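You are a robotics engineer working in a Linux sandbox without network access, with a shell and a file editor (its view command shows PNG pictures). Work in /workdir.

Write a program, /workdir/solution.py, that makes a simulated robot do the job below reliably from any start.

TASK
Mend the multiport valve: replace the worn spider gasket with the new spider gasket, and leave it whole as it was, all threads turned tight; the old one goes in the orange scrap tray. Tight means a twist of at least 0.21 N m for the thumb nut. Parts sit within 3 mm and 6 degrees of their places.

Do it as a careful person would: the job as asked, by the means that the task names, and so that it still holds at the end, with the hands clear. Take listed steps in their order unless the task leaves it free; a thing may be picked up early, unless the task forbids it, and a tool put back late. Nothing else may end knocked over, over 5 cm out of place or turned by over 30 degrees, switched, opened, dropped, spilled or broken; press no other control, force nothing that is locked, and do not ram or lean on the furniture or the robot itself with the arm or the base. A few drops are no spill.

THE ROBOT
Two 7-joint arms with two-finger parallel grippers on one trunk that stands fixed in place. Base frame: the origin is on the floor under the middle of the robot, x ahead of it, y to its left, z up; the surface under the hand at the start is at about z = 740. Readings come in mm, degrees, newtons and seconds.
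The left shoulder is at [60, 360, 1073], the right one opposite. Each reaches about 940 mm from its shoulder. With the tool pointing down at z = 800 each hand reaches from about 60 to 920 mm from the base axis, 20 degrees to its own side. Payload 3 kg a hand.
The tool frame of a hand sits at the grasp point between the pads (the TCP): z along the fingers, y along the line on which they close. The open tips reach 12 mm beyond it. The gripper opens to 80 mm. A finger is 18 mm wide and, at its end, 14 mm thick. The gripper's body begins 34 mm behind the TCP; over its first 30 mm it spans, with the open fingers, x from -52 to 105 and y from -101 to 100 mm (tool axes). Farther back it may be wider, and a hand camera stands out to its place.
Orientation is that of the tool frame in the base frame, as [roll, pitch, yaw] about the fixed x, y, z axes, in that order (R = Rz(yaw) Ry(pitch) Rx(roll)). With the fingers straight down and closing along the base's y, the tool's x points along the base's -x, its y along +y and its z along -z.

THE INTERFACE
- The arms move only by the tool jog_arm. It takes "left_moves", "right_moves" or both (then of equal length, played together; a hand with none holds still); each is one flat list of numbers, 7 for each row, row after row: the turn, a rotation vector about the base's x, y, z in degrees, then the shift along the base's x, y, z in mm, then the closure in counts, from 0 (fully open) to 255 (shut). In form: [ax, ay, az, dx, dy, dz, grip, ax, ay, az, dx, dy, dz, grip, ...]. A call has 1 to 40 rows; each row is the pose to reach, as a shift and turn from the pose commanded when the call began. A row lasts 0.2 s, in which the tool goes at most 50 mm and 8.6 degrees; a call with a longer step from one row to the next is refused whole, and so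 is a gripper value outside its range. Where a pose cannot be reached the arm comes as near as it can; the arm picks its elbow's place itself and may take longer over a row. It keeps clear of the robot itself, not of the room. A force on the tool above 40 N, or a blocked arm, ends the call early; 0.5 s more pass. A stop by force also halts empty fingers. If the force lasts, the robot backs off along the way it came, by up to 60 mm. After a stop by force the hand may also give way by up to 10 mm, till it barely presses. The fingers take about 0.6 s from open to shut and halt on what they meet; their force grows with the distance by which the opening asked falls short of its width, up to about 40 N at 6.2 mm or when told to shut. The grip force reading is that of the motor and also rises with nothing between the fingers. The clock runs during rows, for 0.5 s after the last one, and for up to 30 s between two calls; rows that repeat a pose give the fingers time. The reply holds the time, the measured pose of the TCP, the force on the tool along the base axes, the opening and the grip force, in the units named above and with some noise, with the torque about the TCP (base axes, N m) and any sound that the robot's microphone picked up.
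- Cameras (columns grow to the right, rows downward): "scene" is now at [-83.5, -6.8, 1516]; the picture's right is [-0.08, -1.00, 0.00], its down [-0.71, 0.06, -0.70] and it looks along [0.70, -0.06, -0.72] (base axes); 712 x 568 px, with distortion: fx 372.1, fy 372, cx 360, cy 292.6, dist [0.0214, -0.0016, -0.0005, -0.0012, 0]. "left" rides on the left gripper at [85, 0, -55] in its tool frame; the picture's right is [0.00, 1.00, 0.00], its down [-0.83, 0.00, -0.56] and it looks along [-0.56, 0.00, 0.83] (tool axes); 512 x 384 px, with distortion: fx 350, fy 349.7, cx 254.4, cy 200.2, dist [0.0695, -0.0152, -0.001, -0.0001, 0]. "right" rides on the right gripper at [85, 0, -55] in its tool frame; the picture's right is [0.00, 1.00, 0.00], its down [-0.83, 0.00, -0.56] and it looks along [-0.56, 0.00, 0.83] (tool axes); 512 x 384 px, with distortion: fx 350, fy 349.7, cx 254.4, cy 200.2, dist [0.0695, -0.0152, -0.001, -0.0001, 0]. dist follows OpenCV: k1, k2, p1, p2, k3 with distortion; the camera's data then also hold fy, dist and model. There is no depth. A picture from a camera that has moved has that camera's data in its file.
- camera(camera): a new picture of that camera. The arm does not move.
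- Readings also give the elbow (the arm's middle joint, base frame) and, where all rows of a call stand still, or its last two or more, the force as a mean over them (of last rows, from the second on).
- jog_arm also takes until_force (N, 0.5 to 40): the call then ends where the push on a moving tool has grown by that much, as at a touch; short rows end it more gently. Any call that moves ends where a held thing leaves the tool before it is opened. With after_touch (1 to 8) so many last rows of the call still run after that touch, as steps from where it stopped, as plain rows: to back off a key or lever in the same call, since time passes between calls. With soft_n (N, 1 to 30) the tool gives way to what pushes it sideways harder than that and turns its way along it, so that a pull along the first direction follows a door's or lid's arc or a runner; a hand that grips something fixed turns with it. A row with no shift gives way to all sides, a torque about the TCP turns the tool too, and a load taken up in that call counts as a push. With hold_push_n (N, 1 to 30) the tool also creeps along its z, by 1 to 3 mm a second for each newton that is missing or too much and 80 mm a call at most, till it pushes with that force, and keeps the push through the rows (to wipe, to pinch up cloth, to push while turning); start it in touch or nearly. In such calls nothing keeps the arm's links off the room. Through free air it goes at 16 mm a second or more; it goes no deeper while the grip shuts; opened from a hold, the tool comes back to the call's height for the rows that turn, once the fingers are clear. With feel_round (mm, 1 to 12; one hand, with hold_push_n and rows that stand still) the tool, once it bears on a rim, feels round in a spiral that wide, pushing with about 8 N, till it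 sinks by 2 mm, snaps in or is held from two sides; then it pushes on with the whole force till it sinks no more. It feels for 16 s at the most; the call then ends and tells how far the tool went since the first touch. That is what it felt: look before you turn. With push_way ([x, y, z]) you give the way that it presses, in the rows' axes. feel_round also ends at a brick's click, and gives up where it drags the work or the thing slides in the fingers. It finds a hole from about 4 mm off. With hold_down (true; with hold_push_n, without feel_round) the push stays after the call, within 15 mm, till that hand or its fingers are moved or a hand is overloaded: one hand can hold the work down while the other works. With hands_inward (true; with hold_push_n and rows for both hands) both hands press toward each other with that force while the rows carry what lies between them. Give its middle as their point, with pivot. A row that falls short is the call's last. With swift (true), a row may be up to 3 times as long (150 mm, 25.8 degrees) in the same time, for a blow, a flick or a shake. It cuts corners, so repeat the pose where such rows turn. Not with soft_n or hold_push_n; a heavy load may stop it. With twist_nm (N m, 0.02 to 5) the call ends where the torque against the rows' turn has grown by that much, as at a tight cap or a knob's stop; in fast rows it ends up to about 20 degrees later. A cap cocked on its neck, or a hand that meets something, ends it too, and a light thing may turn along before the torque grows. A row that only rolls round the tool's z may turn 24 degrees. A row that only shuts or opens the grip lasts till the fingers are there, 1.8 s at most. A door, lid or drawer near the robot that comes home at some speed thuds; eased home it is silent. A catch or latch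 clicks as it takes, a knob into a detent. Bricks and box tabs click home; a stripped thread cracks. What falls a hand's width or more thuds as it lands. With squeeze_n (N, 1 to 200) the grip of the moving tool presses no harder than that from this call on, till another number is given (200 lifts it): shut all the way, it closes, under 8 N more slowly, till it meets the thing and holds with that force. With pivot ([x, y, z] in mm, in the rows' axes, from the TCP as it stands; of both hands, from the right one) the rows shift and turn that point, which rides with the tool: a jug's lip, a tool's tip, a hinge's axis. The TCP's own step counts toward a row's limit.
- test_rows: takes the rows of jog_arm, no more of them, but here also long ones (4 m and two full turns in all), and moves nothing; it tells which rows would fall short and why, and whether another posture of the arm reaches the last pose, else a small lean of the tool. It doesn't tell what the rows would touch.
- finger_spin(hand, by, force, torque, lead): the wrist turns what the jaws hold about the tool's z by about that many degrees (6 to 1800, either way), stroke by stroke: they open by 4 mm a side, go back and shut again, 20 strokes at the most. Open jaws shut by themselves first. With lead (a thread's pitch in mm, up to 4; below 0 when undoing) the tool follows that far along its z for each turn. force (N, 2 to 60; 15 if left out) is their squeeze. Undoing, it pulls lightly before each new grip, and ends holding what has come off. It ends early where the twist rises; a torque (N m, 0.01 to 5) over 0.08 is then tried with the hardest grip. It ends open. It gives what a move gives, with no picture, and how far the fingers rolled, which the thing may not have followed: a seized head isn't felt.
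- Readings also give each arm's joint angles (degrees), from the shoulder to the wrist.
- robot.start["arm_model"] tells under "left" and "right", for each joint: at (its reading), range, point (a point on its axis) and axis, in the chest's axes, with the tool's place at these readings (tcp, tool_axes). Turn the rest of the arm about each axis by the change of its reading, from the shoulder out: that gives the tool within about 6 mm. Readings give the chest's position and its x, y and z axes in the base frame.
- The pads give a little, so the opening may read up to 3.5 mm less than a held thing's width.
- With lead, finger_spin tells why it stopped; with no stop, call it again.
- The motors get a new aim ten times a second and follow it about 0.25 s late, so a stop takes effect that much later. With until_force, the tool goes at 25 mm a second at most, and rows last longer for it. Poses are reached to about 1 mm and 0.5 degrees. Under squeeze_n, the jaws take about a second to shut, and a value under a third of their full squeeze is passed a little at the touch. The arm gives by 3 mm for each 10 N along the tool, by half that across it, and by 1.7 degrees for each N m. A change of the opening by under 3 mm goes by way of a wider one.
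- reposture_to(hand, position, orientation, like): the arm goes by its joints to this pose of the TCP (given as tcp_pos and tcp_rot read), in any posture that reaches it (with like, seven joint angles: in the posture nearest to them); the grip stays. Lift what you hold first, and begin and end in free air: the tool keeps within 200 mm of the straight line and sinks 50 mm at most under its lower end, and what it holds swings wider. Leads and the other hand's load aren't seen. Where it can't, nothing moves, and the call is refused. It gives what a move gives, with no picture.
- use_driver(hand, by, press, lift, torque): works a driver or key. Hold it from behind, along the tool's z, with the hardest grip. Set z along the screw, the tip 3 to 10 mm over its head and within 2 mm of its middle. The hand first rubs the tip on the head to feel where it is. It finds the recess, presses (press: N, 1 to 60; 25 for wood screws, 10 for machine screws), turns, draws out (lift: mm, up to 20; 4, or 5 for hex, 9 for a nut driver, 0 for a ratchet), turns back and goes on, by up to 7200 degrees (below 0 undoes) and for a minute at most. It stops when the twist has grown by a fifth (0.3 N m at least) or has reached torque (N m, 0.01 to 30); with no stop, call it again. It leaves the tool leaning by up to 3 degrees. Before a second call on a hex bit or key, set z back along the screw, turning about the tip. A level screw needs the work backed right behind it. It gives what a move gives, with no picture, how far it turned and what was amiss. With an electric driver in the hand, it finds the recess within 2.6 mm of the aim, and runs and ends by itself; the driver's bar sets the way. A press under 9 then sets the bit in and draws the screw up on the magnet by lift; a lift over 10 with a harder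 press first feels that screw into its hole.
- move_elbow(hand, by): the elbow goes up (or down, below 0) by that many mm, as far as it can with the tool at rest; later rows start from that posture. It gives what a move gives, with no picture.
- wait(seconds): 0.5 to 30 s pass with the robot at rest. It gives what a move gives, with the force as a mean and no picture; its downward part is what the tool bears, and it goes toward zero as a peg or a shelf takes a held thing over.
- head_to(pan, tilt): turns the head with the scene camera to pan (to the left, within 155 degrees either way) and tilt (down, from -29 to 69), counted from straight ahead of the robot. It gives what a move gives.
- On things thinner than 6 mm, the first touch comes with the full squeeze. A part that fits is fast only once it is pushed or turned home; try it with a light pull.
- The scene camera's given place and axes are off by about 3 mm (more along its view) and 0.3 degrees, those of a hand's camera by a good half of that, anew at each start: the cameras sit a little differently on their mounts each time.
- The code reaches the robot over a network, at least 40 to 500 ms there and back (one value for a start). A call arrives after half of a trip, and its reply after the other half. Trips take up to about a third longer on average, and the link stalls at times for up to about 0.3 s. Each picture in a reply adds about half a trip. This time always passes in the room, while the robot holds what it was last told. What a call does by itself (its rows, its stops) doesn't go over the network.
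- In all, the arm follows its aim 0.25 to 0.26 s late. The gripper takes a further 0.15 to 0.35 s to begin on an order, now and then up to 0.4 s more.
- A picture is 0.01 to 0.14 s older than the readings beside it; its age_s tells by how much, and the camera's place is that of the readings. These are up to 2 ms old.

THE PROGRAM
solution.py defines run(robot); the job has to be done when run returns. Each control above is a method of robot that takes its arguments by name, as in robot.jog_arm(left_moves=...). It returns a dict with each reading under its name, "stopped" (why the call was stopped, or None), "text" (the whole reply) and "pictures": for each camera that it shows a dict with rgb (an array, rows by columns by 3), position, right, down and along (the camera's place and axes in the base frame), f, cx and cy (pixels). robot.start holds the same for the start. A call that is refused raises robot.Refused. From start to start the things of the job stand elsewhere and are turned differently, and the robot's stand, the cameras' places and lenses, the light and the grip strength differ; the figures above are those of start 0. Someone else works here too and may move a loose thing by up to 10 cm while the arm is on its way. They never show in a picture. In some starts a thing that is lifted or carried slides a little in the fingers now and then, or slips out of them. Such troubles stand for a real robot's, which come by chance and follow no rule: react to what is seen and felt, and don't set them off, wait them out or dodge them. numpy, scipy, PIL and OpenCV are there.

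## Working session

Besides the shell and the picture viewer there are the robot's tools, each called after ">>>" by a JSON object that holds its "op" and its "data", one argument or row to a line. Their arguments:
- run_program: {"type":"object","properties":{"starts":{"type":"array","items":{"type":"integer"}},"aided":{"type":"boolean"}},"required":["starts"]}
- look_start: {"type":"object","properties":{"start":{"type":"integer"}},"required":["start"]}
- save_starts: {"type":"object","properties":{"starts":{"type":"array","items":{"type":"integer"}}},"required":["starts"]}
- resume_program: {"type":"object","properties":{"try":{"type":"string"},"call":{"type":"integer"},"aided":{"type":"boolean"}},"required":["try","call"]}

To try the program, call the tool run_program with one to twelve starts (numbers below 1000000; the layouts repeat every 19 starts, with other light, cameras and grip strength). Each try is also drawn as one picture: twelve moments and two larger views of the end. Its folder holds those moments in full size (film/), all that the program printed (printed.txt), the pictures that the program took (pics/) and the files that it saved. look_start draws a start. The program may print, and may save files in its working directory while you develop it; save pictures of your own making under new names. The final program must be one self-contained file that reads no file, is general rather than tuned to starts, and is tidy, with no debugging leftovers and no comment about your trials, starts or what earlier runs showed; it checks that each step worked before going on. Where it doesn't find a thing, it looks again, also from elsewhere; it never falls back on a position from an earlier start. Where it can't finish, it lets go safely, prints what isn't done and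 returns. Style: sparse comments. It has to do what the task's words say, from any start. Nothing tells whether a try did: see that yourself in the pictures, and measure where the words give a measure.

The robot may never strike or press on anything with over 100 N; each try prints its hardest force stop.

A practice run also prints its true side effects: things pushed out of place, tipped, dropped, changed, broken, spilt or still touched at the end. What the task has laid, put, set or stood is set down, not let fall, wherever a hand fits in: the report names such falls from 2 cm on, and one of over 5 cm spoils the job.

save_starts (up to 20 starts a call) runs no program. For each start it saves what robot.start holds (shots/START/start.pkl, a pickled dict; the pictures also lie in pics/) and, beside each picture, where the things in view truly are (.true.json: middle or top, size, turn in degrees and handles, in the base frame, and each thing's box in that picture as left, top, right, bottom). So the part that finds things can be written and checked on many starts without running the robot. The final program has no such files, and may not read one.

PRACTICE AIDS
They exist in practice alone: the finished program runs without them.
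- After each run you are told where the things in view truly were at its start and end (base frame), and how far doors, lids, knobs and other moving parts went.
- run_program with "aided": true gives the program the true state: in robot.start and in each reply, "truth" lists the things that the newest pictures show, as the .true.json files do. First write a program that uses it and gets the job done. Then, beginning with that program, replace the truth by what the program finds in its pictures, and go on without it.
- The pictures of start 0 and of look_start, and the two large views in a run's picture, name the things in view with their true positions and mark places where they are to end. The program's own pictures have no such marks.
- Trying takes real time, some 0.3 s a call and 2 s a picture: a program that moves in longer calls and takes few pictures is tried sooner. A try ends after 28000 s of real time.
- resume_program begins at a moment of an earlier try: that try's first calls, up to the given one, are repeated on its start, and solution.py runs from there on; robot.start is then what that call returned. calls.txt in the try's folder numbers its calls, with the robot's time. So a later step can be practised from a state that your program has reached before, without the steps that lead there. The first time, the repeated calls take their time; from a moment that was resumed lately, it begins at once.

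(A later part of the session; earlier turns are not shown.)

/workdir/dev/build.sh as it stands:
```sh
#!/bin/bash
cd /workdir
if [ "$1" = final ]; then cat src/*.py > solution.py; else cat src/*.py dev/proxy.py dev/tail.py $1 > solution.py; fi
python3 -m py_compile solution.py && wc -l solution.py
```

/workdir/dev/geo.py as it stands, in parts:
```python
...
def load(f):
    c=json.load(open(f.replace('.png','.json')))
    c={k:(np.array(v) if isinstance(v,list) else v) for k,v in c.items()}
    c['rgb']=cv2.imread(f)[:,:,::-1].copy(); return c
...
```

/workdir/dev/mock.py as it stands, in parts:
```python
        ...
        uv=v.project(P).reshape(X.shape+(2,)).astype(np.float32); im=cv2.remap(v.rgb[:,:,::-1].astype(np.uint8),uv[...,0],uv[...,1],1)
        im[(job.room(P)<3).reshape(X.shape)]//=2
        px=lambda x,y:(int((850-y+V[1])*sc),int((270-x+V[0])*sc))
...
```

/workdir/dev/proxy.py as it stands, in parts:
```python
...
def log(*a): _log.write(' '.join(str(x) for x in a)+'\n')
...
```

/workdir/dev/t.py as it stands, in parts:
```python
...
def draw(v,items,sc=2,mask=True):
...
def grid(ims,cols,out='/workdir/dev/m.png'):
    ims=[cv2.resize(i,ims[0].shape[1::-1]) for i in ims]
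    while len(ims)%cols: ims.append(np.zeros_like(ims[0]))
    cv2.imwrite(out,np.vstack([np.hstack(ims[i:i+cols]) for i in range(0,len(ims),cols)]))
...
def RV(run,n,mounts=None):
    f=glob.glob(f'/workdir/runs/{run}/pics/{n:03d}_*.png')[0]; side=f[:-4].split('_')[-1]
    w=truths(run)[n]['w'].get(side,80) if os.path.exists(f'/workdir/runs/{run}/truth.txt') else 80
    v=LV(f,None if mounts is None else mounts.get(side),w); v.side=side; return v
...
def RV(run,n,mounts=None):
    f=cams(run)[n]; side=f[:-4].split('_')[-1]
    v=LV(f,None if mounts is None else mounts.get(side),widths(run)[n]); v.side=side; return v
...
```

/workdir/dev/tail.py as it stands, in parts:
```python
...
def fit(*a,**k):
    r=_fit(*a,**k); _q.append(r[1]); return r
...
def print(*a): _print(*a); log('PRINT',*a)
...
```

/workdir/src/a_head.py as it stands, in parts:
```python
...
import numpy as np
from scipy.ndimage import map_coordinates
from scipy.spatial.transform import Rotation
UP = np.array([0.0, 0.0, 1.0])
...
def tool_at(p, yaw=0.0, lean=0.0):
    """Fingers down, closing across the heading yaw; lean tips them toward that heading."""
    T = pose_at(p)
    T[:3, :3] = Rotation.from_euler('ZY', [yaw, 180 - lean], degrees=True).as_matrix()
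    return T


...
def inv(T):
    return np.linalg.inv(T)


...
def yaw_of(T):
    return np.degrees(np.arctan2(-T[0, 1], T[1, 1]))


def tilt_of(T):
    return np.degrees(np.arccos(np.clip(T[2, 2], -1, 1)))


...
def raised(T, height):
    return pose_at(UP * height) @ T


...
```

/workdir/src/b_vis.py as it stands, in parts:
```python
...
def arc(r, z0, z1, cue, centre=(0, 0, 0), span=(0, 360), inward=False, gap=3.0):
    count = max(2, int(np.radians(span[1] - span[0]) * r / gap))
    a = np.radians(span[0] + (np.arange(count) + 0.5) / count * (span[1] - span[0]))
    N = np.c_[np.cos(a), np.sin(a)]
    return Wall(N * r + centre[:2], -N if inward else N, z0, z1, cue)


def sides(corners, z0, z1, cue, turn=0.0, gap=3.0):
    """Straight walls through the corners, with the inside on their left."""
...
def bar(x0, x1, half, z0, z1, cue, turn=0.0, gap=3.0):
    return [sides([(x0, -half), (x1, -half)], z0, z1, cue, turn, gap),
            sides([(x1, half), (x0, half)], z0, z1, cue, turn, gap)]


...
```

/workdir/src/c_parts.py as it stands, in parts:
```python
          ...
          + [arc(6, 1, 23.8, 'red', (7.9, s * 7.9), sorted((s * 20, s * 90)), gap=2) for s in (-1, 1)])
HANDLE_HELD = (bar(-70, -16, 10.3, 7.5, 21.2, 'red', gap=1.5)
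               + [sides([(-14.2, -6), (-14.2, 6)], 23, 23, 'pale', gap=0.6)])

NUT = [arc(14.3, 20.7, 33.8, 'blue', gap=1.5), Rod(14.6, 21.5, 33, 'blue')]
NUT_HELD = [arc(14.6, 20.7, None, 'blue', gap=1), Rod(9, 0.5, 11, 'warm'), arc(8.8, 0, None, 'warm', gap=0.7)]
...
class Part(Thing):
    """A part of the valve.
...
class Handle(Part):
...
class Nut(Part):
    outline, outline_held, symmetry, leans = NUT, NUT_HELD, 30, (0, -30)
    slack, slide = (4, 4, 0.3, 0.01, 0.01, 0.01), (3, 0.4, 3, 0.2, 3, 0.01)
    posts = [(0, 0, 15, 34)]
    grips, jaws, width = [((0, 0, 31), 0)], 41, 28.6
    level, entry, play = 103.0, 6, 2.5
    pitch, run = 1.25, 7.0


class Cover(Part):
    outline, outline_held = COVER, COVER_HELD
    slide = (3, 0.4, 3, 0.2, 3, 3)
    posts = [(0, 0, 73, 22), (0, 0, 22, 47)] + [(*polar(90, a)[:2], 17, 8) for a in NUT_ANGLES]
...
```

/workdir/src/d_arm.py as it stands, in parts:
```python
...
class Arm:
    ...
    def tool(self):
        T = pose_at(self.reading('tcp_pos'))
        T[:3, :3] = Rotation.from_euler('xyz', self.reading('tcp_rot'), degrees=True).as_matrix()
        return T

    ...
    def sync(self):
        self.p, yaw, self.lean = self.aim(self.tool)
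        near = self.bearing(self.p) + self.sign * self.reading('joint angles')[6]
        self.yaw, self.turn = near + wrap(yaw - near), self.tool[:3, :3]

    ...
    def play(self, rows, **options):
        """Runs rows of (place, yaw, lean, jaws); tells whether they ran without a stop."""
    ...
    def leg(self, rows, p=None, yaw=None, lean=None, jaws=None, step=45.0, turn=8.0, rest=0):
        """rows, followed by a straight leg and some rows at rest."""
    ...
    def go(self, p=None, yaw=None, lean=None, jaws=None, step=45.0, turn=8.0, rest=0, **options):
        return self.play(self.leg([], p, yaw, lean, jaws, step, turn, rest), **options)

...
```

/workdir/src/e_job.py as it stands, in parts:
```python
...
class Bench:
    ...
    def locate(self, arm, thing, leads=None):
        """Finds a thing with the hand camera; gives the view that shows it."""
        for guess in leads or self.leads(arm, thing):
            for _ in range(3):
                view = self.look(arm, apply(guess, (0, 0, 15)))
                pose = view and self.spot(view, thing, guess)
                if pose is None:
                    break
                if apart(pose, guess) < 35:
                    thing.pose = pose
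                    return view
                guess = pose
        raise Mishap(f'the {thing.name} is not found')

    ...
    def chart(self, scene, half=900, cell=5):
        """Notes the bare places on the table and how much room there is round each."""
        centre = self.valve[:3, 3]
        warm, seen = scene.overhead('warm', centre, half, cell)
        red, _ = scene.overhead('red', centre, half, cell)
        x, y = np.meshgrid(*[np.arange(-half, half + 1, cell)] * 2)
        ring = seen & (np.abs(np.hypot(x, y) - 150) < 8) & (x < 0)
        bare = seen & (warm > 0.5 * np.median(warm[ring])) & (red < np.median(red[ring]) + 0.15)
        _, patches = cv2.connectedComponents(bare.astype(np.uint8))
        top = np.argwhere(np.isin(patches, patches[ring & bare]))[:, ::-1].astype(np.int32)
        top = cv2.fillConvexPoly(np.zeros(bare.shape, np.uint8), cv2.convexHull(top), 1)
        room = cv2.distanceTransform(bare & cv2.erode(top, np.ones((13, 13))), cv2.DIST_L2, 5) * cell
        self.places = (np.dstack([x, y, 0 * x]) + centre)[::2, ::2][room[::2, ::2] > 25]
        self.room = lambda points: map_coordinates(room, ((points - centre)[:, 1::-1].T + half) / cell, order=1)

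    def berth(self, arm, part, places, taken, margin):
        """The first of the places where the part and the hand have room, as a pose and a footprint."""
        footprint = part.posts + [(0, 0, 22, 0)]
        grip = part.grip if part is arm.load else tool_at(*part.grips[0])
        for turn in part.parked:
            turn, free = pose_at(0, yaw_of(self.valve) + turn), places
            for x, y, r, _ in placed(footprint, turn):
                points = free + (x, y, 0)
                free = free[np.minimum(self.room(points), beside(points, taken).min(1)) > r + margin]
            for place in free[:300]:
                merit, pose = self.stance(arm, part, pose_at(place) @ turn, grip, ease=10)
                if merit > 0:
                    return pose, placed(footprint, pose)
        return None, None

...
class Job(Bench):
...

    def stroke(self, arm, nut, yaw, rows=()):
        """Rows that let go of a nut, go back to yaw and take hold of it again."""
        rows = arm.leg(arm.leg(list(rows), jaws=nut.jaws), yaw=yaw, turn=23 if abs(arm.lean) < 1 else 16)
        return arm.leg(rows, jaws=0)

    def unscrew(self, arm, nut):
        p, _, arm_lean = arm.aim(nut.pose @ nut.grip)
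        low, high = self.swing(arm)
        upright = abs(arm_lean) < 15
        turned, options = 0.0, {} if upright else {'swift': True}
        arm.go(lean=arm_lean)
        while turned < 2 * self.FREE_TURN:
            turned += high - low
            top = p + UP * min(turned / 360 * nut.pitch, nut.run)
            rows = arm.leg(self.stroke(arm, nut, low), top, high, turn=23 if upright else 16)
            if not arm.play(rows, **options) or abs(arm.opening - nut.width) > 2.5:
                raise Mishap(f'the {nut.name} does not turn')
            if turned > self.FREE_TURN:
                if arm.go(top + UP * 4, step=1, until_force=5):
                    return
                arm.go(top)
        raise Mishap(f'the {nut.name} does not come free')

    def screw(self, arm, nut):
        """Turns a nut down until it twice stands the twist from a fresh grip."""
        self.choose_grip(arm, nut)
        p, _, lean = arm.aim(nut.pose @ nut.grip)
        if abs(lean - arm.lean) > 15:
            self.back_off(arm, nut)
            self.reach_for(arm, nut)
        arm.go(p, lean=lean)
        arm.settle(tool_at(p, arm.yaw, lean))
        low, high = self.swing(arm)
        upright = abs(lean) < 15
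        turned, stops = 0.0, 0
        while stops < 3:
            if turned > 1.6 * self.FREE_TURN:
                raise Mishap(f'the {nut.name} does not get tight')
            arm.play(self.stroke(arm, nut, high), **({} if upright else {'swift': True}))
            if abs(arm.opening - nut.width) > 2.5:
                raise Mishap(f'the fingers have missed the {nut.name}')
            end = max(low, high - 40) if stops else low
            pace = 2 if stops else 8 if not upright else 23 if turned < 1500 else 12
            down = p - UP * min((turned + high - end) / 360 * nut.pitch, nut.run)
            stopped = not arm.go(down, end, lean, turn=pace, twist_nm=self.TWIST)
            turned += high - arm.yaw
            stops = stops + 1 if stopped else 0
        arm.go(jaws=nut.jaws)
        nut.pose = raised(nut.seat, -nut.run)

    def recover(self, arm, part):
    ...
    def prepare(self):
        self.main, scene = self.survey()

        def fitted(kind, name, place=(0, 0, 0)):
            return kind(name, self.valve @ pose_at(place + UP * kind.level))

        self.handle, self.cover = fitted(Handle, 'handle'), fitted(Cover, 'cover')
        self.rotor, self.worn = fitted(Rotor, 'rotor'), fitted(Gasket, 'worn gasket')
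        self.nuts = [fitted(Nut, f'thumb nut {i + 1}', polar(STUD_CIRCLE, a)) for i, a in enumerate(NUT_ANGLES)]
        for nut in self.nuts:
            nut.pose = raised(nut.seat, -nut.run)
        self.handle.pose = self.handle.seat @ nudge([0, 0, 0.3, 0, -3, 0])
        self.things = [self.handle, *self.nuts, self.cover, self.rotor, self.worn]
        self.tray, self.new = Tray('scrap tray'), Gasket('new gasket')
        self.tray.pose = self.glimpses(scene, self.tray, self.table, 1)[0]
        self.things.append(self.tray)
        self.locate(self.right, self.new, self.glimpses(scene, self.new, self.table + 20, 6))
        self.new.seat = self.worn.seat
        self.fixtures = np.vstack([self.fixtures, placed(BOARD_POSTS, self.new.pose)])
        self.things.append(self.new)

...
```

```bash
cd /workdir && python3 - <<'E'
s=open('src/c_parts.py').read()
s=s.replace("grips, jaws, width = [((0, 0, 31), 0)], 41, 28.6","grips, jaws, width = [((0, 0, 24), 0)], 41, 28.6")
s=s.replace("30, 9.5","34, 16.7")
open('src/c_parts.py','w').write(s)
s=open('src/d_arm.py').read()
s=s.replace("""        for _ in range(3):
            miss = inv(T) @ self.tool
            self.sync()
            if np.linalg.norm(miss[:3, 3]) < 0.4 and max(tilt_of(miss), abs(yaw_of(miss))) < 0.3:
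                return
""","""        for _ in range(2):
            miss = inv(T) @ self.tool
            self.sync()
            if np.linalg.norm(miss[:3, 3]) < 0.7 and max(tilt_of(miss), abs(yaw_of(miss))) < 0.45:
                return
""")
open('src/d_arm.py','w').write(s)
s=open('src/e_job.py').read()
s=s.replace("""        self.room = lambda points: map_coordinates(room, ((points - centre)[:, 1::-1].T + half) / cell, order=1)
""","""        ticks = np.arange(-half, half + 1, cell)
        self.room = RegularGridInterpolator((ticks + centre[0], ticks + centre[1]), room.T.astype(float), bounds_error=False,
                                            fill_value=0)
""")
s=s.replace("self.room(points)","self.room(points[:, :2])")
s=s.replace("""            top = p + UP * min(turned / 360 * nut.pitch, nut.run)
            rows = arm.leg(self.stroke(arm, nut, low), top, high, turn=23 if upright else 16)
""","""            top = p + UP * (high - low) / 360 * nut.pitch
            rows = arm.leg(self.stroke(arm, nut, p, low), top, high, turn=23 if upright else 16)
""")
s=s.replace('''    def stroke(self, arm, nut, yaw, rows=()):
        """Rows that let go of a nut, go back to yaw and take hold of it again."""
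        rows = arm.leg(arm.leg(list(rows), jaws=nut.jaws), yaw=yaw, turn=23 if abs(arm.lean) < 1 else 16)
''','''    def stroke(self, arm, nut, p, yaw):
        """Rows that let go of a nut, go back to yaw and take hold of it again."""
        rows = arm.leg(arm.leg([], jaws=nut.jaws), p, yaw, turn=23 if abs(arm.lean) < 1 else 16)
''')
s=s.replace("arm.play(self.stroke(arm, nut, high),","arm.play(self.stroke(arm, nut, p, high),")
s=s.replace("down = p - UP * min((turned + high - end) / 360 * nut.pitch, nut.run)","down = p - UP * (high - end) / 360 * nut.pitch")
s=s.replace("""        arm.go(jaws=nut.jaws)
        nut.pose = raised(nut.seat, -nut.run)
""","""        arm.go(jaws=nut.jaws)
""")
s=s.replace("""        for nut in self.nuts:
            nut.pose = raised(nut.seat, -nut.run)
""","")
open('src/e_job.py','w').write(s)
s=open('src/a_head.py').read()
s=s.replace("from scipy.ndimage","from scipy.interpolate import RegularGridInterpolator\nfrom scipy.ndimage")
open('src/a_head.py','w').write(s)
s=open('dev/mock.py').read()
s=s.replace("job.room(P)","job.room(P[:,:2])")
open('dev/mock.py','w').write(s)
E
cat >> dev/tail.py <<'E'

# checkpoints
import io,base64,zlib
RESUME=None
class _P(pickle.Pickler):
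    def persistent_id(s,o):
        if isinstance(o,Proxy): return 'robot'
        if isinstance(o,type) and o.__name__ in globals() and o.__module__==Job.__module__: return 'C'+o.__name__
def _dump(job):
    for a in (job.left,job.right): a.reply={k:v for k,v in a.reply.items() if k not in('pictures','arm_model')}
    with open(f'state{job.robot.n}.pkl','wb') as f: _P(f).dump(job.__dict__)
def _load(job,data):
    class U(pickle.Unpickler):
        def persistent_load(s,k): return job.robot if k=='robot' else globals()[k[1:]]
    job.__dict__.update(U(io.BytesIO(data)).load())
_transfer,_prepare,_init=Job.transfer,Job.prepare,Job.__init__
def _tr(s,*a,**k):
    s.count=getattr(s,'count',0)+1
    if s.count<=getattr(s,'done',0): return
    _transfer(s,*a,**k); s.done=s.count; log('== CHECKPOINT',s.done,'call',s.robot.n); _dump(s)
def _prep(s):
    if RESUME is None: _prepare(s); log('== CHECKPOINT 0 call',s.robot.n); _dump(s)
def _in(s,robot):
    if RESUME is None: return _init(s,robot)
    s.robot=robot; robot.n=RESUME[0]; _load(s,zlib.decompress(base64.b64decode(RESUME[1]))); s.count=0
Job.transfer,Job.prepare,Job.__init__=_tr,_prep,_in
E
cat > dev/resume.sh <<'E'
#!/bin/bash
# resume.sh RUN CALL [experiment]
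cd /workdir
python3 -c "
import zlib,base64
print('RESUME=($2,%r)'%base64.b64encode(zlib.compress(open('runs/$1/state$2.pkl','rb').read())))" > /tmp/resume.py
cat src/*.py dev/proxy.py dev/tail.py /tmp/resume.py $3 > solution.py
python3 -m py_compile solution.py && wc -c solution.py
E
chmod +x dev/resume.sh; python3 dev/mock.py 12 0 | tail -3; grep -n 'cam ' runs/017_start12/log.txt | head -20; grep -B1 'regard' runs/017_start{0,2,12,17}/log.txt | grep -o 'start[0-9]*/log.txt-#[0-9]*' | tr '\n' ' '
```

```text
   swing [155.3 233.3]
12 [780. -60.] right t 900 calls 312 pics 38 minspare 99 plan s 0.5 handle[-120.  160.] thumb [-100. -150.] thumb [-110. -200.] thumb [-120. -270.] cover[ -50. -470.] rotor[ -20. -640.]
0 [ 680. -110.] right t 757 calls 248 pics 38 minspare 99 plan s 0.1 handle[-20. 220.] thumb [  60. -190.] thumb [  80. -260.] thumb [-100.  250.] cover[  70. -600.] rotor[ -60. -190.]
4:#4 7.0 cam camera=scene
6:#6 23.8 cam camera=right
8:#8 27.0 cam camera=right
10:#10 35.1 cam camera=right
12:#12 38.8 cam camera=right
14:#14 42.5 cam camera=right
22:#19 55.2 cam camera=right
37:#28 73.8 cam camera=right
94:#77 235.2 cam camera=right
126:#102 328.9 cam camera=right
158:#127 421.7 cam camera=right
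177:#140 449.3 cam camera=right
start0/log.txt-#27 start0/log.txt-#65 start0/log.txt-#90 start2/log.txt-#28 start12/log.txt-#28 start12/log.txt-#77 start12/log.txt-#102 start12/log.txt-#127 start12/log.txt-#140 start17/log.txt-#36 start17/log.txt-#61 start17/log.txt-#86 start17/log.txt-#108 start17/log.txt-#120 
```

```bash
cd /workdir && cat > dev/w1.py <<'E'
exec(open('/workdir/dev/t.py').read())
def mounts(run):
    M={}
    for l in open(f'/workdir/runs/{run}/log.txt'):
        if l.startswith('-- calibrate'): M[l.split()[2]]=np.array(json.loads(l.split('mount')[1]))
    return M
ims=[]
for run,n,kind,lean in (('017_start12',28,Handle,0),('017_start0',27,Handle,0),('017_start12',77,Nut,-30),('017_start12',102,Nut,0)):
    v=RV(run,n,mounts(run)); g=tool_at((0,0,31) if kind is Nut else kind.grips[0][0],0,lean)
    T=v.tool@inv(g)
    ims.append(draw(v,[(kind.outline_held,T)],sc=3)[250:1000,400:1150])
grid(ims,2)
E
python3 dev/w1.py && sed -i '$a\
def mounts(run):\
    return {l.split()[2]:np.array(json.loads(l.split("mount")[1])) for l in open(f"/workdir/runs/{run}/log.txt") if l.startswith("-- calibrate")}' dev/t.py
```

```text
(no output)
```

View /workdir/dev/m.png

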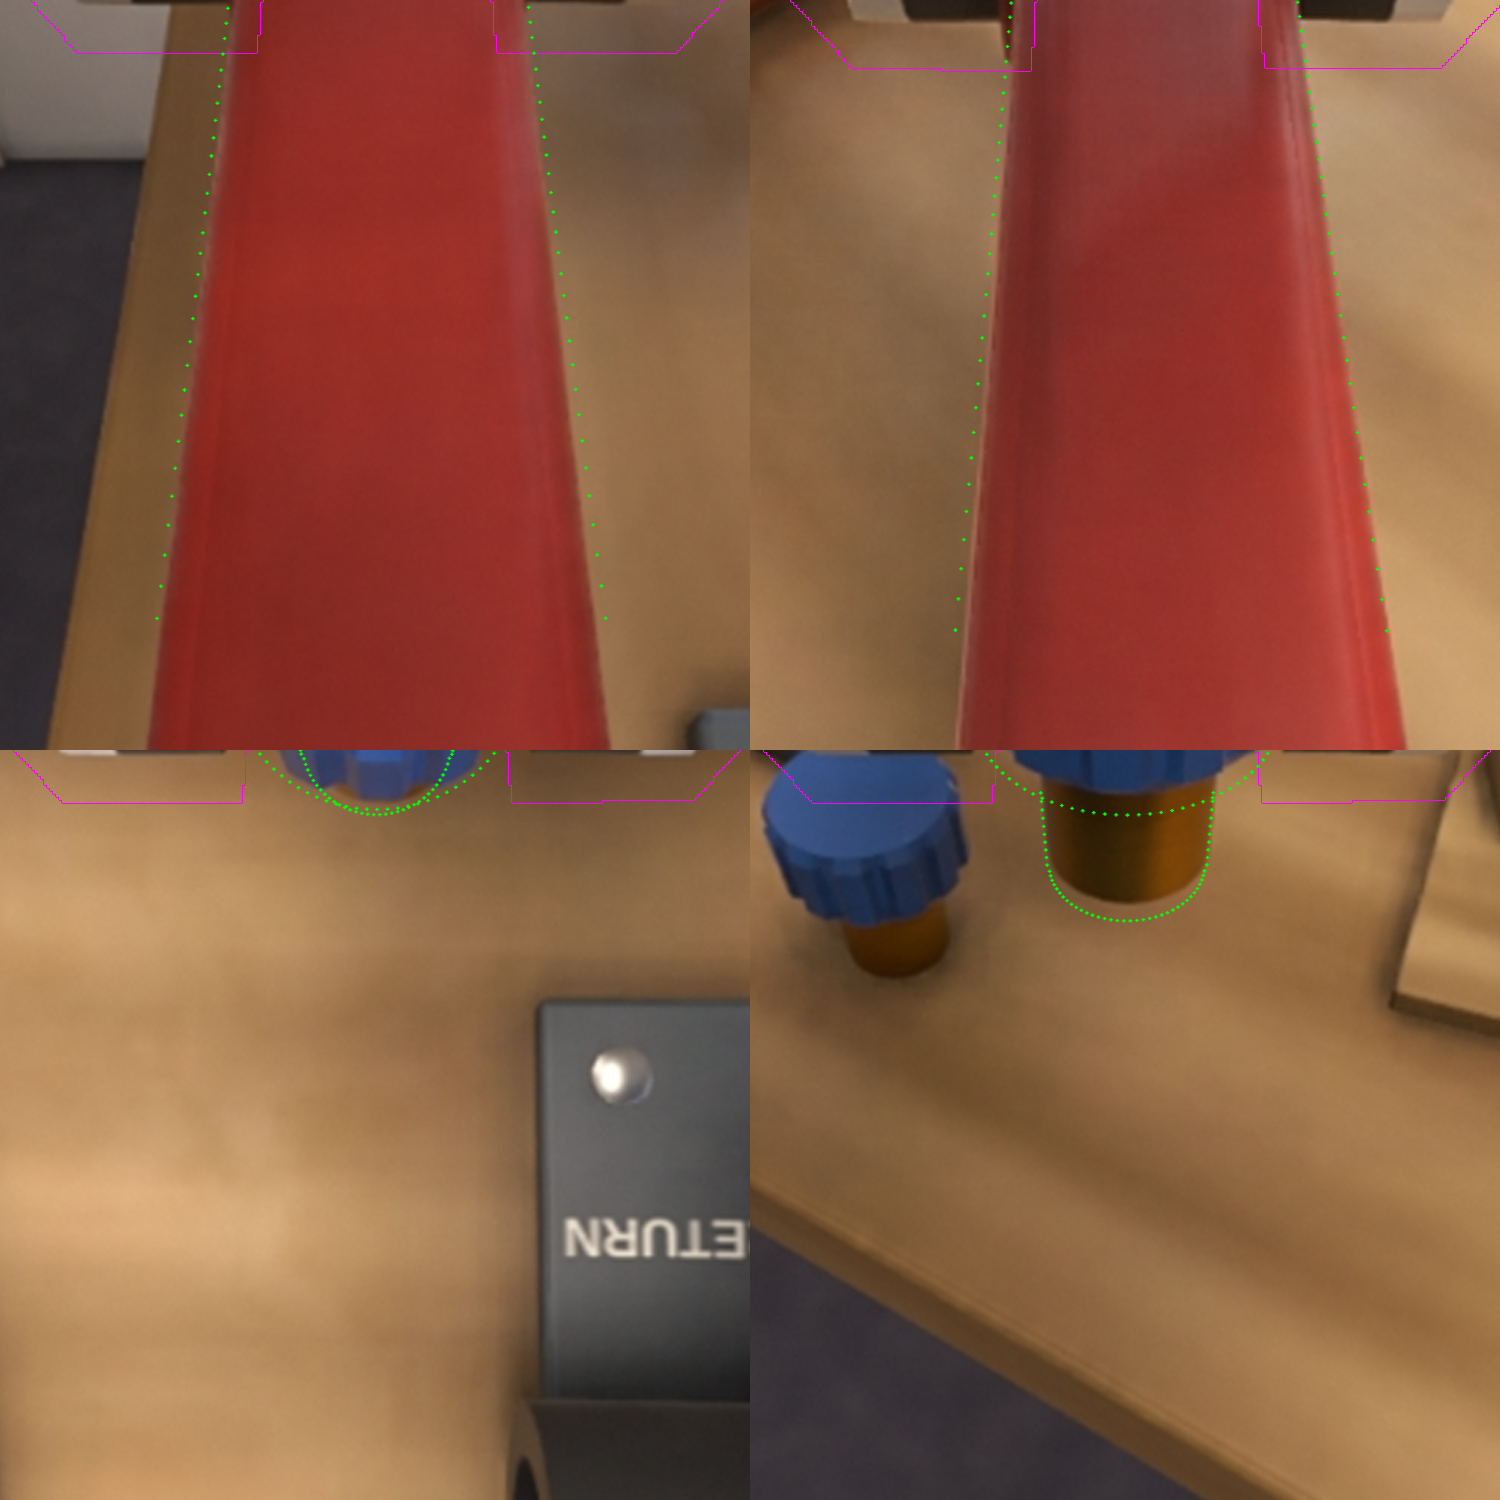

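```bash
cd /workdir && sed -i 's/\[250:1000,400:1150\]/[0:480,400:1150]/' dev/w1.py && python3 dev/w1.py
```

```text
(no output)
```

View /workdir/dev/m.png

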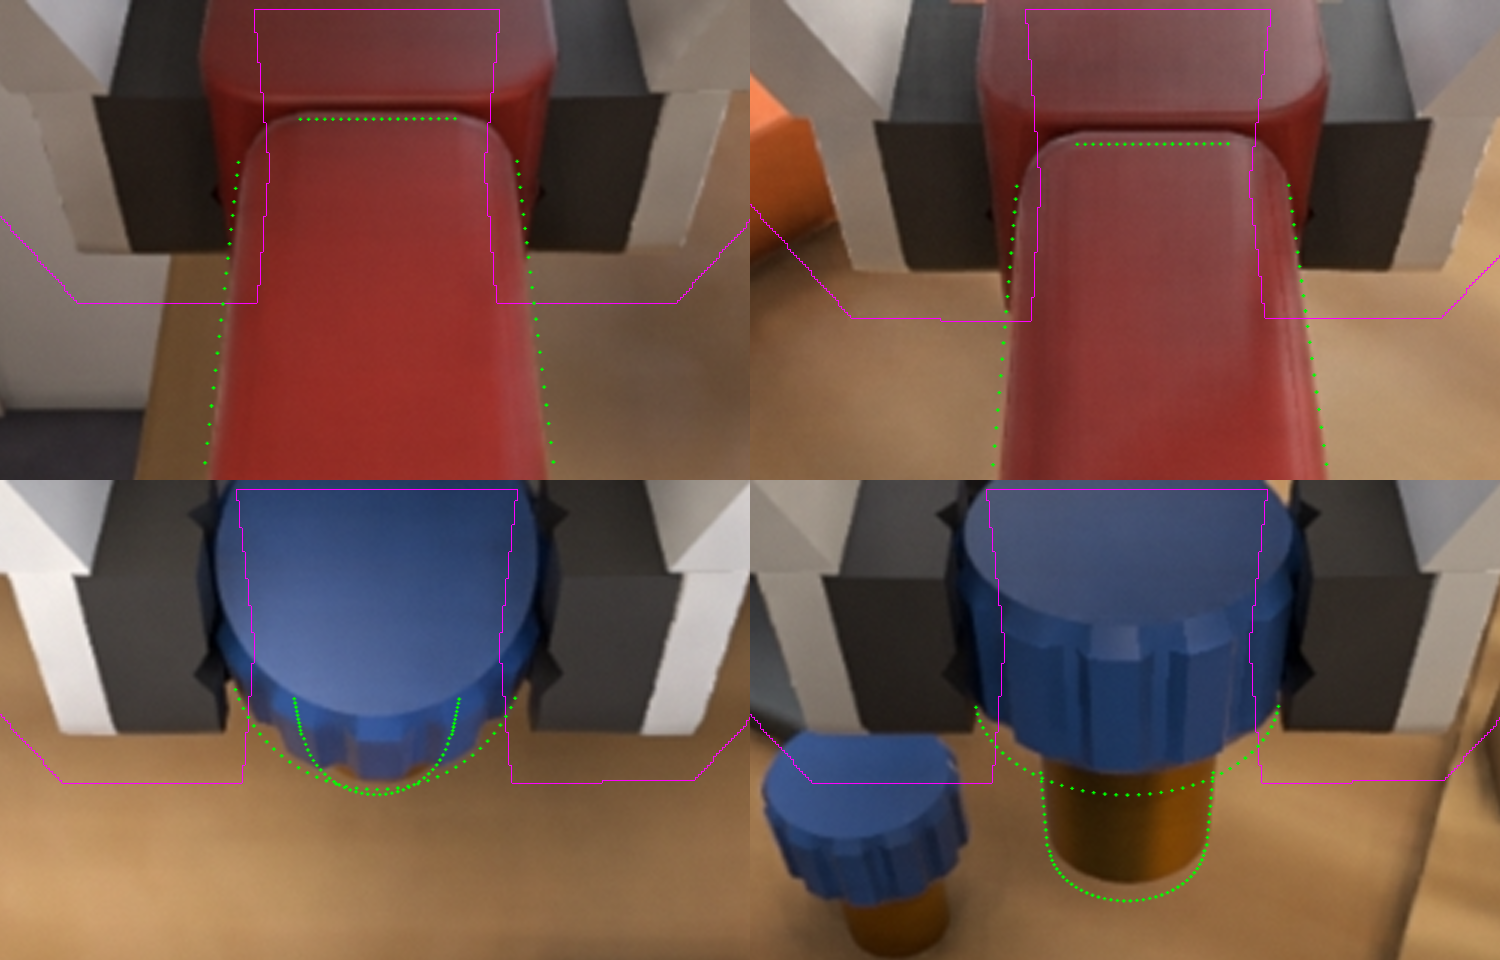

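```bash
cd /workdir && cat > dev/w2.py <<'E'
exec(open('/workdir/dev/t.py').read())
data=[]
for run,n in (('017_start12',28),('017_start0',27),('017_start2',28),('017_start17',36)):
    v=RV(run,n,mounts(run)); g=tool_at(Handle.grips[0][0],0,0)
    data.append((v,g))
for half in (10.3,10.1,9.9):
  for ex in (-14.2,-13.2):
    M=bar(-70,-16,half,7.5,21.2,'red',gap=1.5)+[sides([(ex,-6),(ex,6)],23,23,'pale',gap=.6)]
    out=[]
    for v,g in data:
        T,q=fit([v],M,v.tool@inv(g),Part.slide,v.tool,reaches=(20,12,7,4,2.5,2.5)); D=inv(inv(T)@v.tool)@g
        out.append(f"{D[[0,2],3]} {Rotation.from_matrix(D[:3,:3]).as_rotvec(degrees=True)[1]:.1f}")
    print(half,ex,*out)
v=RV('017_start12',77,mounts('017_start12')); g=tool_at((0,0,31),0,-30)
for M in ([arc(14.6,20.7,None,'blue',gap=1)],[arc(14.3,20.7,33.8,'blue',gap=1)],[arc(14.3,20.7,33.8,'blue',gap=1),arc(13.3,33.8,33.8,'pale',gap=1)]):
    T,q=fit([v],M,v.tool@inv(g),Nut.slide,v.tool,reaches=(20,12,7,4,2.5,2.5)); print((inv(T)@v.tool)[:3,3],tilt_of(T),q)
E
python3 dev/w2.py; grep -A5 'reach_for handle' runs/017_start{12,0,2,17}/log.txt | grep -v '==' | cut -c1-170
```

```text
10.3 -14.2 [-3.5   1.46] -0.8 [-3.41  1.1 ] -0.6 [-3.46  0.68] -1.1 [-2.56  0.96] -0.0
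10.3 -13.2 [-3.4   2.32] -0.0 [-2.41  1.14] -0.5 [-2.54  0.84] -0.8 [-1.42  0.75] -0.3
10.1 -14.2 [-3.31  1.72] 0.3 [-2.13  0.33] -0.3 [-2.23  0.  ] -0.6 [-1.24  0.06] -0.0
10.1 -13.2 [-2.34  1.75] 0.3 [-1.16  0.37] -0.2 [-1.32  0.08] -0.6 [-0.24  0.09] 0.1
9.9 -14.2 [-2.13  1.03] 0.6 [-0.7  -0.61] -0.2 [-0.87 -0.89] -0.5 [ 0.04 -0.77] 0.2
9.9 -13.2 [-0.88  0.88] 0.6 [ 0.08 -0.38] 0.1 [ 0.14 -0.89] -0.5 [ 1.01 -0.68] 0.3
[-0.79  0.1  30.79] 0.41001056116476675 0.5925925925925926
[-0.38  0.09 30.44] 0.47850814434056244 0.6071428571428571
[ 0.15  0.13 32.02] 6.720285170929624 0.4423076923076923
runs/017_start12/log.txt:-- reach_for handle [780.08 -59.22 877.8 ] yaw -0.1 tilt 3.0  | est-true [-0.5   0.84  0.9 ] dyaw -0.1 true [744.0, -60.0, 887.0] yaw 0.0 tilt 3
runs/017_start12/log.txt-#25 66.7 jog right_m=1 p[778.2 -60.4 893.6] r[-180.0 3.2 -180.0] F[1.0 0.5 -0.6] Mz0.0 w25.5 g44.6 j7 27.3
runs/017_start12/log.txt-#26 68.3 jog right_m=5,until_f=15 p[779.1 -59.7 915.8] r[-180.0 3.2 -180.0] F[0.1 -0.7 -0.7] Mz-0.06 w25.5 g45.2 j7 27.1
runs/017_start12/log.txt--- vacancy handle [660.07 100.79 740.3 ] yaw 89.9 tilt 0.0
runs/017_start12/log.txt-#27 73.8 jog right_m=20 p[659.6 99.4 817.8] r[179.8 -0.1 -90.2] F[-0.6 -1.1 0.3] Mz0.04 w25.5 g44.9 j7 -41.0
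--
runs/017_start0/log.txt:-- reach_for handle [ 680.44 -110.32  877.79] yaw -0.1 tilt 3.0  | est-true [-0.14 -0.28  0.89] dyaw -0.1 true [644.0, -110.0, 887.0] yaw 0.0 tilt
runs/017_start0/log.txt-#24 64.0 jog right_m=1 p[678.8 -110.2 892.7] r[-179.8 3.2 -180.0] F[-0.6 -0.2 0.5] Mz-0.03 w25.6 g40.4 j7 32.4
runs/017_start0/log.txt-#25 65.6 jog right_m=5,until_f=15 p[679.2 -110.8 914.3] r[-179.8 3.2 -180.0] F[-0.2 -0.6 -0.2] Mz0.01 w25.6 g40.0 j7 31.6
runs/017_start0/log.txt--- vacancy handle [660.43 109.68 740.29] yaw 44.9 tilt 0.0
runs/017_start0/log.txt-#26 69.6 jog right_m=16 p[658.3 109.4 814.5] r[-179.9 0.2 -135.5] F[1.1 -0.2 -0.9] Mz-0.01 w25.6 g39.4 j7 4.6
--
runs/017_start2/log.txt:-- reach_for handle [ 729.19 -110.16  877.69] yaw 0.1 tilt 3.0  | est-true [-1.39 -0.21  0.79] dyaw 0.1 true [694.0, -110.0, 887.0] yaw 0.0 tilt 3
runs/017_start2/log.txt-#25 68.6 jog right_m=1 p[727.9 -109.7 892.3] r[-179.6 2.7 -179.9] F[0.6 0.1 0.6] Mz0.0 w25.5 g40.0 j7 26.6
runs/017_start2/log.txt-#26 70.4 jog right_m=5,until_f=15 p[727.3 -110.8 914.5] r[-179.6 2.8 -179.9] F[0.0 -0.3 -0.1] Mz-0.07 w25.5 g40.2 j7 26.3
runs/017_start2/log.txt--- vacancy handle [ 689.19 -480.16  740.19] yaw 45.1 tilt 0.0
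runs/017_start2/log.txt-#27 75.5 jog right_m=21 p[687.9 -481.1 814.2] r[-179.9 -0.3 -135.1] F[0.3 0.0 0.0] Mz-0.02 w25.5 g39.8 j7 -48.2
--
runs/017_start17/log.txt:-- reach_for handle [680.1   39.85 877.9 ] yaw -0.0 tilt 3.0  | est-true [-0.48 -0.13  1.  ] dyaw -0.0 true [644.0, 40.0, 887.0] yaw 0.0 tilt 3
runs/017_start17/log.txt-#33 79.9 jog left_mo=1 p[678.9 40.7 892.2] r[179.7 3.3 179.8] F[1.9 -0.9 -1.0] Mz0.0 w25.6 g42.9 j7 40.5
runs/017_start17/log.txt-#34 81.5 jog left_mo=5,until_f=15 p[678.7 41.0 913.7] r[179.7 3.3 179.8] F[0.1 0.7 -1.5] Mz-0.02 w25.6 g42.4 j7 39.8
runs/017_start17/log.txt--- vacancy handle [750.09 249.85 740.4 ] yaw -0.0 tilt 0.0
runs/017_start17/log.txt-#35 85.4 jog left_mo=16 p[749.9 250.8 813.8] r[179.8 0.1 -180.0] F[-0.8 0.4 0.1] Mz-0.05 w25.5 g43.5 j7 20.4
```

```bash
cd /workdir && python3 - <<'E'
s=open('src/c_parts.py').read()
s=s.replace("bar(-70, -16, 10.3, 7.5, 21.2, 'red', gap=1.5)","bar(-70, -16, 10.1, 7.5, 21.2, 'red', gap=1.5)").replace("[(-14.2, -6), (-14.2, 6)]","[(-12.8, -6), (-12.8, 6)]")
s=s.replace("outline, outline_held, symmetry, leans = NUT, NUT_HELD, 30, (0, -30)","outline, symmetry, leans = NUT, 30, (0, -30)")
s=s.replace("""    pitch, run = 1.25, 7.0
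""","""    pitch, run = 1.25, 7.0

    @property
    def outline_held(self):
        return NUT_HELD if self.grip[2, 0] > -0.25 else NUT_HELD[:1]
""")
open('src/c_parts.py','w').write(s)
E
python3 -c "
exec(open('src/a_head.py').read()); print(tool_at(0,0,-30)[2,0])"; dev/build.sh
```

```text
0.5000000000000002
1192 solution.py
```

>>> {"op": "run_program", "data": {
  "starts": [0,12,17,2],
  "aided": true
}}

```text
start 0: the program ran to its end; ended at 935 s after 351 calls; force stops 0; side effects: none; picture: runs/018_start0/film.png
truly, at the start (base frame, mm): new spider gasket middle [660.0, -496.0, 763.0], turned -120.0 degrees; valve cover middle [696.0, -110.0, 851.0], turned -90.0 degrees; valve handle middle [644.0, -110.0, 887.0], turned -90.0 degrees; thumb nut middle [772.0, -110.0, 853.0], turned -90.0 degrees; thumb nut middle [627.0, -35.0, 853.0], turned -90.0 degrees; thumb nut middle [627.0, -185.0, 853.0], turned -90.0 degrees; scrap top [700.0, 290.0, 744.0], turned -90.0 degrees; orange scrap tray middle [700.0, 290.0, 752.0], turned -90.0 degrees; gasket board middle [660.0, -496.0, 750.0], turned -120.0 degrees
truly, at the end (base frame, mm): valve cover middle [697.0, -110.0, 851.0], turned -90.0 degrees; valve handle middle [644.0, -111.0, 888.0], turned -88.0 degrees; thumb nut middle [772.0, -110.0, 853.0], turned -133.0 degrees; thumb nut middle [627.0, -35.0, 853.0], turned -89.0 degrees; thumb nut middle [627.0, -185.0, 853.0], turned -72.0 degrees; worn spider gasket middle [702.0, 288.0, 747.0], turned 54.0 degrees; scrap top [700.0, 290.0, 744.0], turned -90.0 degrees; gasket board middle [660.0, -495.0, 750.0], turned -120.0 degrees
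Trouble: the cover is no longer where it was.
Trouble: the cover has slipped out.

start 12: the program ran to its end; ended at 634 s after 220 calls; force stops 0; side effects: none; picture: runs/018_start12/film.png
truly, at the start (base frame, mm): new spider gasket middle [783.0, -326.0, 763.0], turned -80.0 degrees; valve cover middle [796.0, -60.0, 851.0], turned -90.0 degrees; valve handle middle [744.0, -60.0, 887.0], turned -90.0 degrees; thumb nut middle [872.0, -60.0, 853.0], turned -90.0 degrees; thumb nut middle [727.0, 15.0, 853.0], turned -90.0 degrees; thumb nut middle [727.0, -135.0, 853.0], turned -90.0 degrees; scrap top [800.0, 340.0, 744.0], turned -90.0 degrees
truly, at the end (base frame, mm): new spider gasket middle [780.0, -59.0, 804.0], turned -17.0 degrees; valve rotor middle [762.0, -697.0, 782.0], turned -90.0 degrees; coil spring middle [762.0, -697.0, 764.0], turned -90.0 degrees; valve cover middle [747.0, -531.0, 763.0], turned -90.0 degrees; valve handle middle [662.0, 64.0, 752.0], turned 1.0 degrees; thumb nut middle [670.0, -190.0, 757.0], turned -10.0 degrees; thumb nut middle [661.0, -242.0, 757.0], turned -27.0 degrees; thumb nut middle [659.0, -381.0, 757.0], turned -78.0 degrees; worn spider gasket middle [803.0, 341.0, 747.0], turned 53.0 degrees; scrap top [798.0, 339.0, 744.0], turned -90.0 degrees; gasket board middle [782.0, -327.0, 750.0], turned -80.0 degrees
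Trouble: the rotor is no longer where it was.
Trouble: the rotor is no longer where it was.
Trouble: the rotor is no longer where it was.
Trouble: the rotor is no longer where it was.
Trouble: the rotor is no longer where it was.
Trouble: the rotor is no longer where it was.
Not done: the rotor is no longer where it was.

start 17: the program ran to its end; ended at 558 s after 198 calls; force stops 0; side effects: none; picture: runs/018_start17/film.png
truly, at the start (base frame, mm): new spider gasket middle [753.0, -397.0, 763.0], turned -123.0 degrees; valve cover middle [697.0, 40.0, 851.0], turned -90.0 degrees; valve handle middle [644.0, 40.0, 887.0], turned -90.0 degrees; thumb nut middle [772.0, 40.0, 853.0], turned -90.0 degrees; thumb nut middle [627.0, 115.0, 853.0], turned -90.0 degrees; thumb nut middle [627.0, -36.0, 853.0], turned -90.0 degrees; scrap top [700.0, 440.0, 744.0], turned -90.0 degrees; gasket board middle [753.0, -396.0, 750.0], turned -123.0 degrees; orange scrap tray middle [700.0, 440.0, 752.0], turned -90.0 degrees; leaflet middle [918.0, -44.0, 873.0], turned -87.0 degrees
truly, at the end (base frame, mm): new spider gasket middle [681.0, 40.0, 804.0], turned -90.0 degrees; valve rotor middle [682.0, 636.0, 782.0], turned -90.0 degrees; coil spring middle [682.0, 637.0, 764.0], turned -90.0 degrees; valve cover middle [627.0, 251.0, 763.0], turned -90.0 degrees; valve handle middle [763.0, 290.0, 752.0], turned -90.0 degrees; thumb nut middle [560.0, -79.0, 757.0], turned 59.0 degrees; thumb nut middle [728.0, 210.0, 757.0], turned -93.0 degrees; thumb nut middle [558.0, -129.0, 757.0], turned -21.0 degrees; worn spider gasket middle [703.0, 442.0, 747.0], turned 54.0 degrees; scrap top [700.0, 440.0, 744.0], turned -90.0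 degrees; orange scrap tray middle [700.0, 440.0, 752.0], turned -90.0 degrees
Trouble: the rotor is no longer where it was.
Trouble: the rotor is no longer where it was.
Trouble: the rotor is no longer where it was.
Trouble: the rotor is no longer where it was.
Trouble: the rotor is no longer where it was.
Trouble: the rotor is no longer where it was.
Not done: the rotor is no longer where it was.

start 2: the program ran to its end; ended at 325 s after 97 calls; force stops 1, the hardest at 50 N; side effects: none; picture: runs/018_start2/film.png
truly, at the start (base frame, mm): new spider gasket middle [840.0, -533.0, 763.0], turned -65.0 degrees; valve cover middle [746.0, -110.0, 851.0], turned -90.0 degrees; valve handle middle [694.0, -110.0, 887.0], turned -90.0 degrees; thumb nut middle [822.0, -110.0, 853.0], turned -90.0 degrees; thumb nut middle [677.0, -35.0, 853.0], turned -90.0 degrees; thumb nut middle [677.0, -186.0, 853.0], turned -90.0 degrees; scrap top [750.0, 290.0, 744.0], turned -90.0 degrees
truly, at the end (base frame, mm): new spider gasket middle [840.0, -533.0, 763.0], turned -65.0 degrees; valve rotor middle [730.0, -110.0, 849.0], turned -90.0 degrees; valve cover middle [746.0, -110.0, 851.0], turned -90.0 degrees; valve handle middle [663.0, -506.0, 752.0], turned -46.0 degrees; thumb nut middle [639.0, 50.0, 757.0], turned 14.0 degrees; thumb nut middle [677.0, -35.0, 860.0], turned 119.0 degrees; thumb nut middle [677.0, -186.0, 853.0], turned -90.0 degrees; scrap top [750.0, 290.0, 744.0], turned -90.0 degrees; orange scrap tray middle [750.0, 290.0, 752.0], turned -90.0 degrees; leaflet middle [1031.0, -155.0, 873.0], turned -82.0 degrees
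Trouble: the handle has slipped out.
Trouble: the right hand has met something on its way.
Not done: the thumb nut 2 has slipped out.
```

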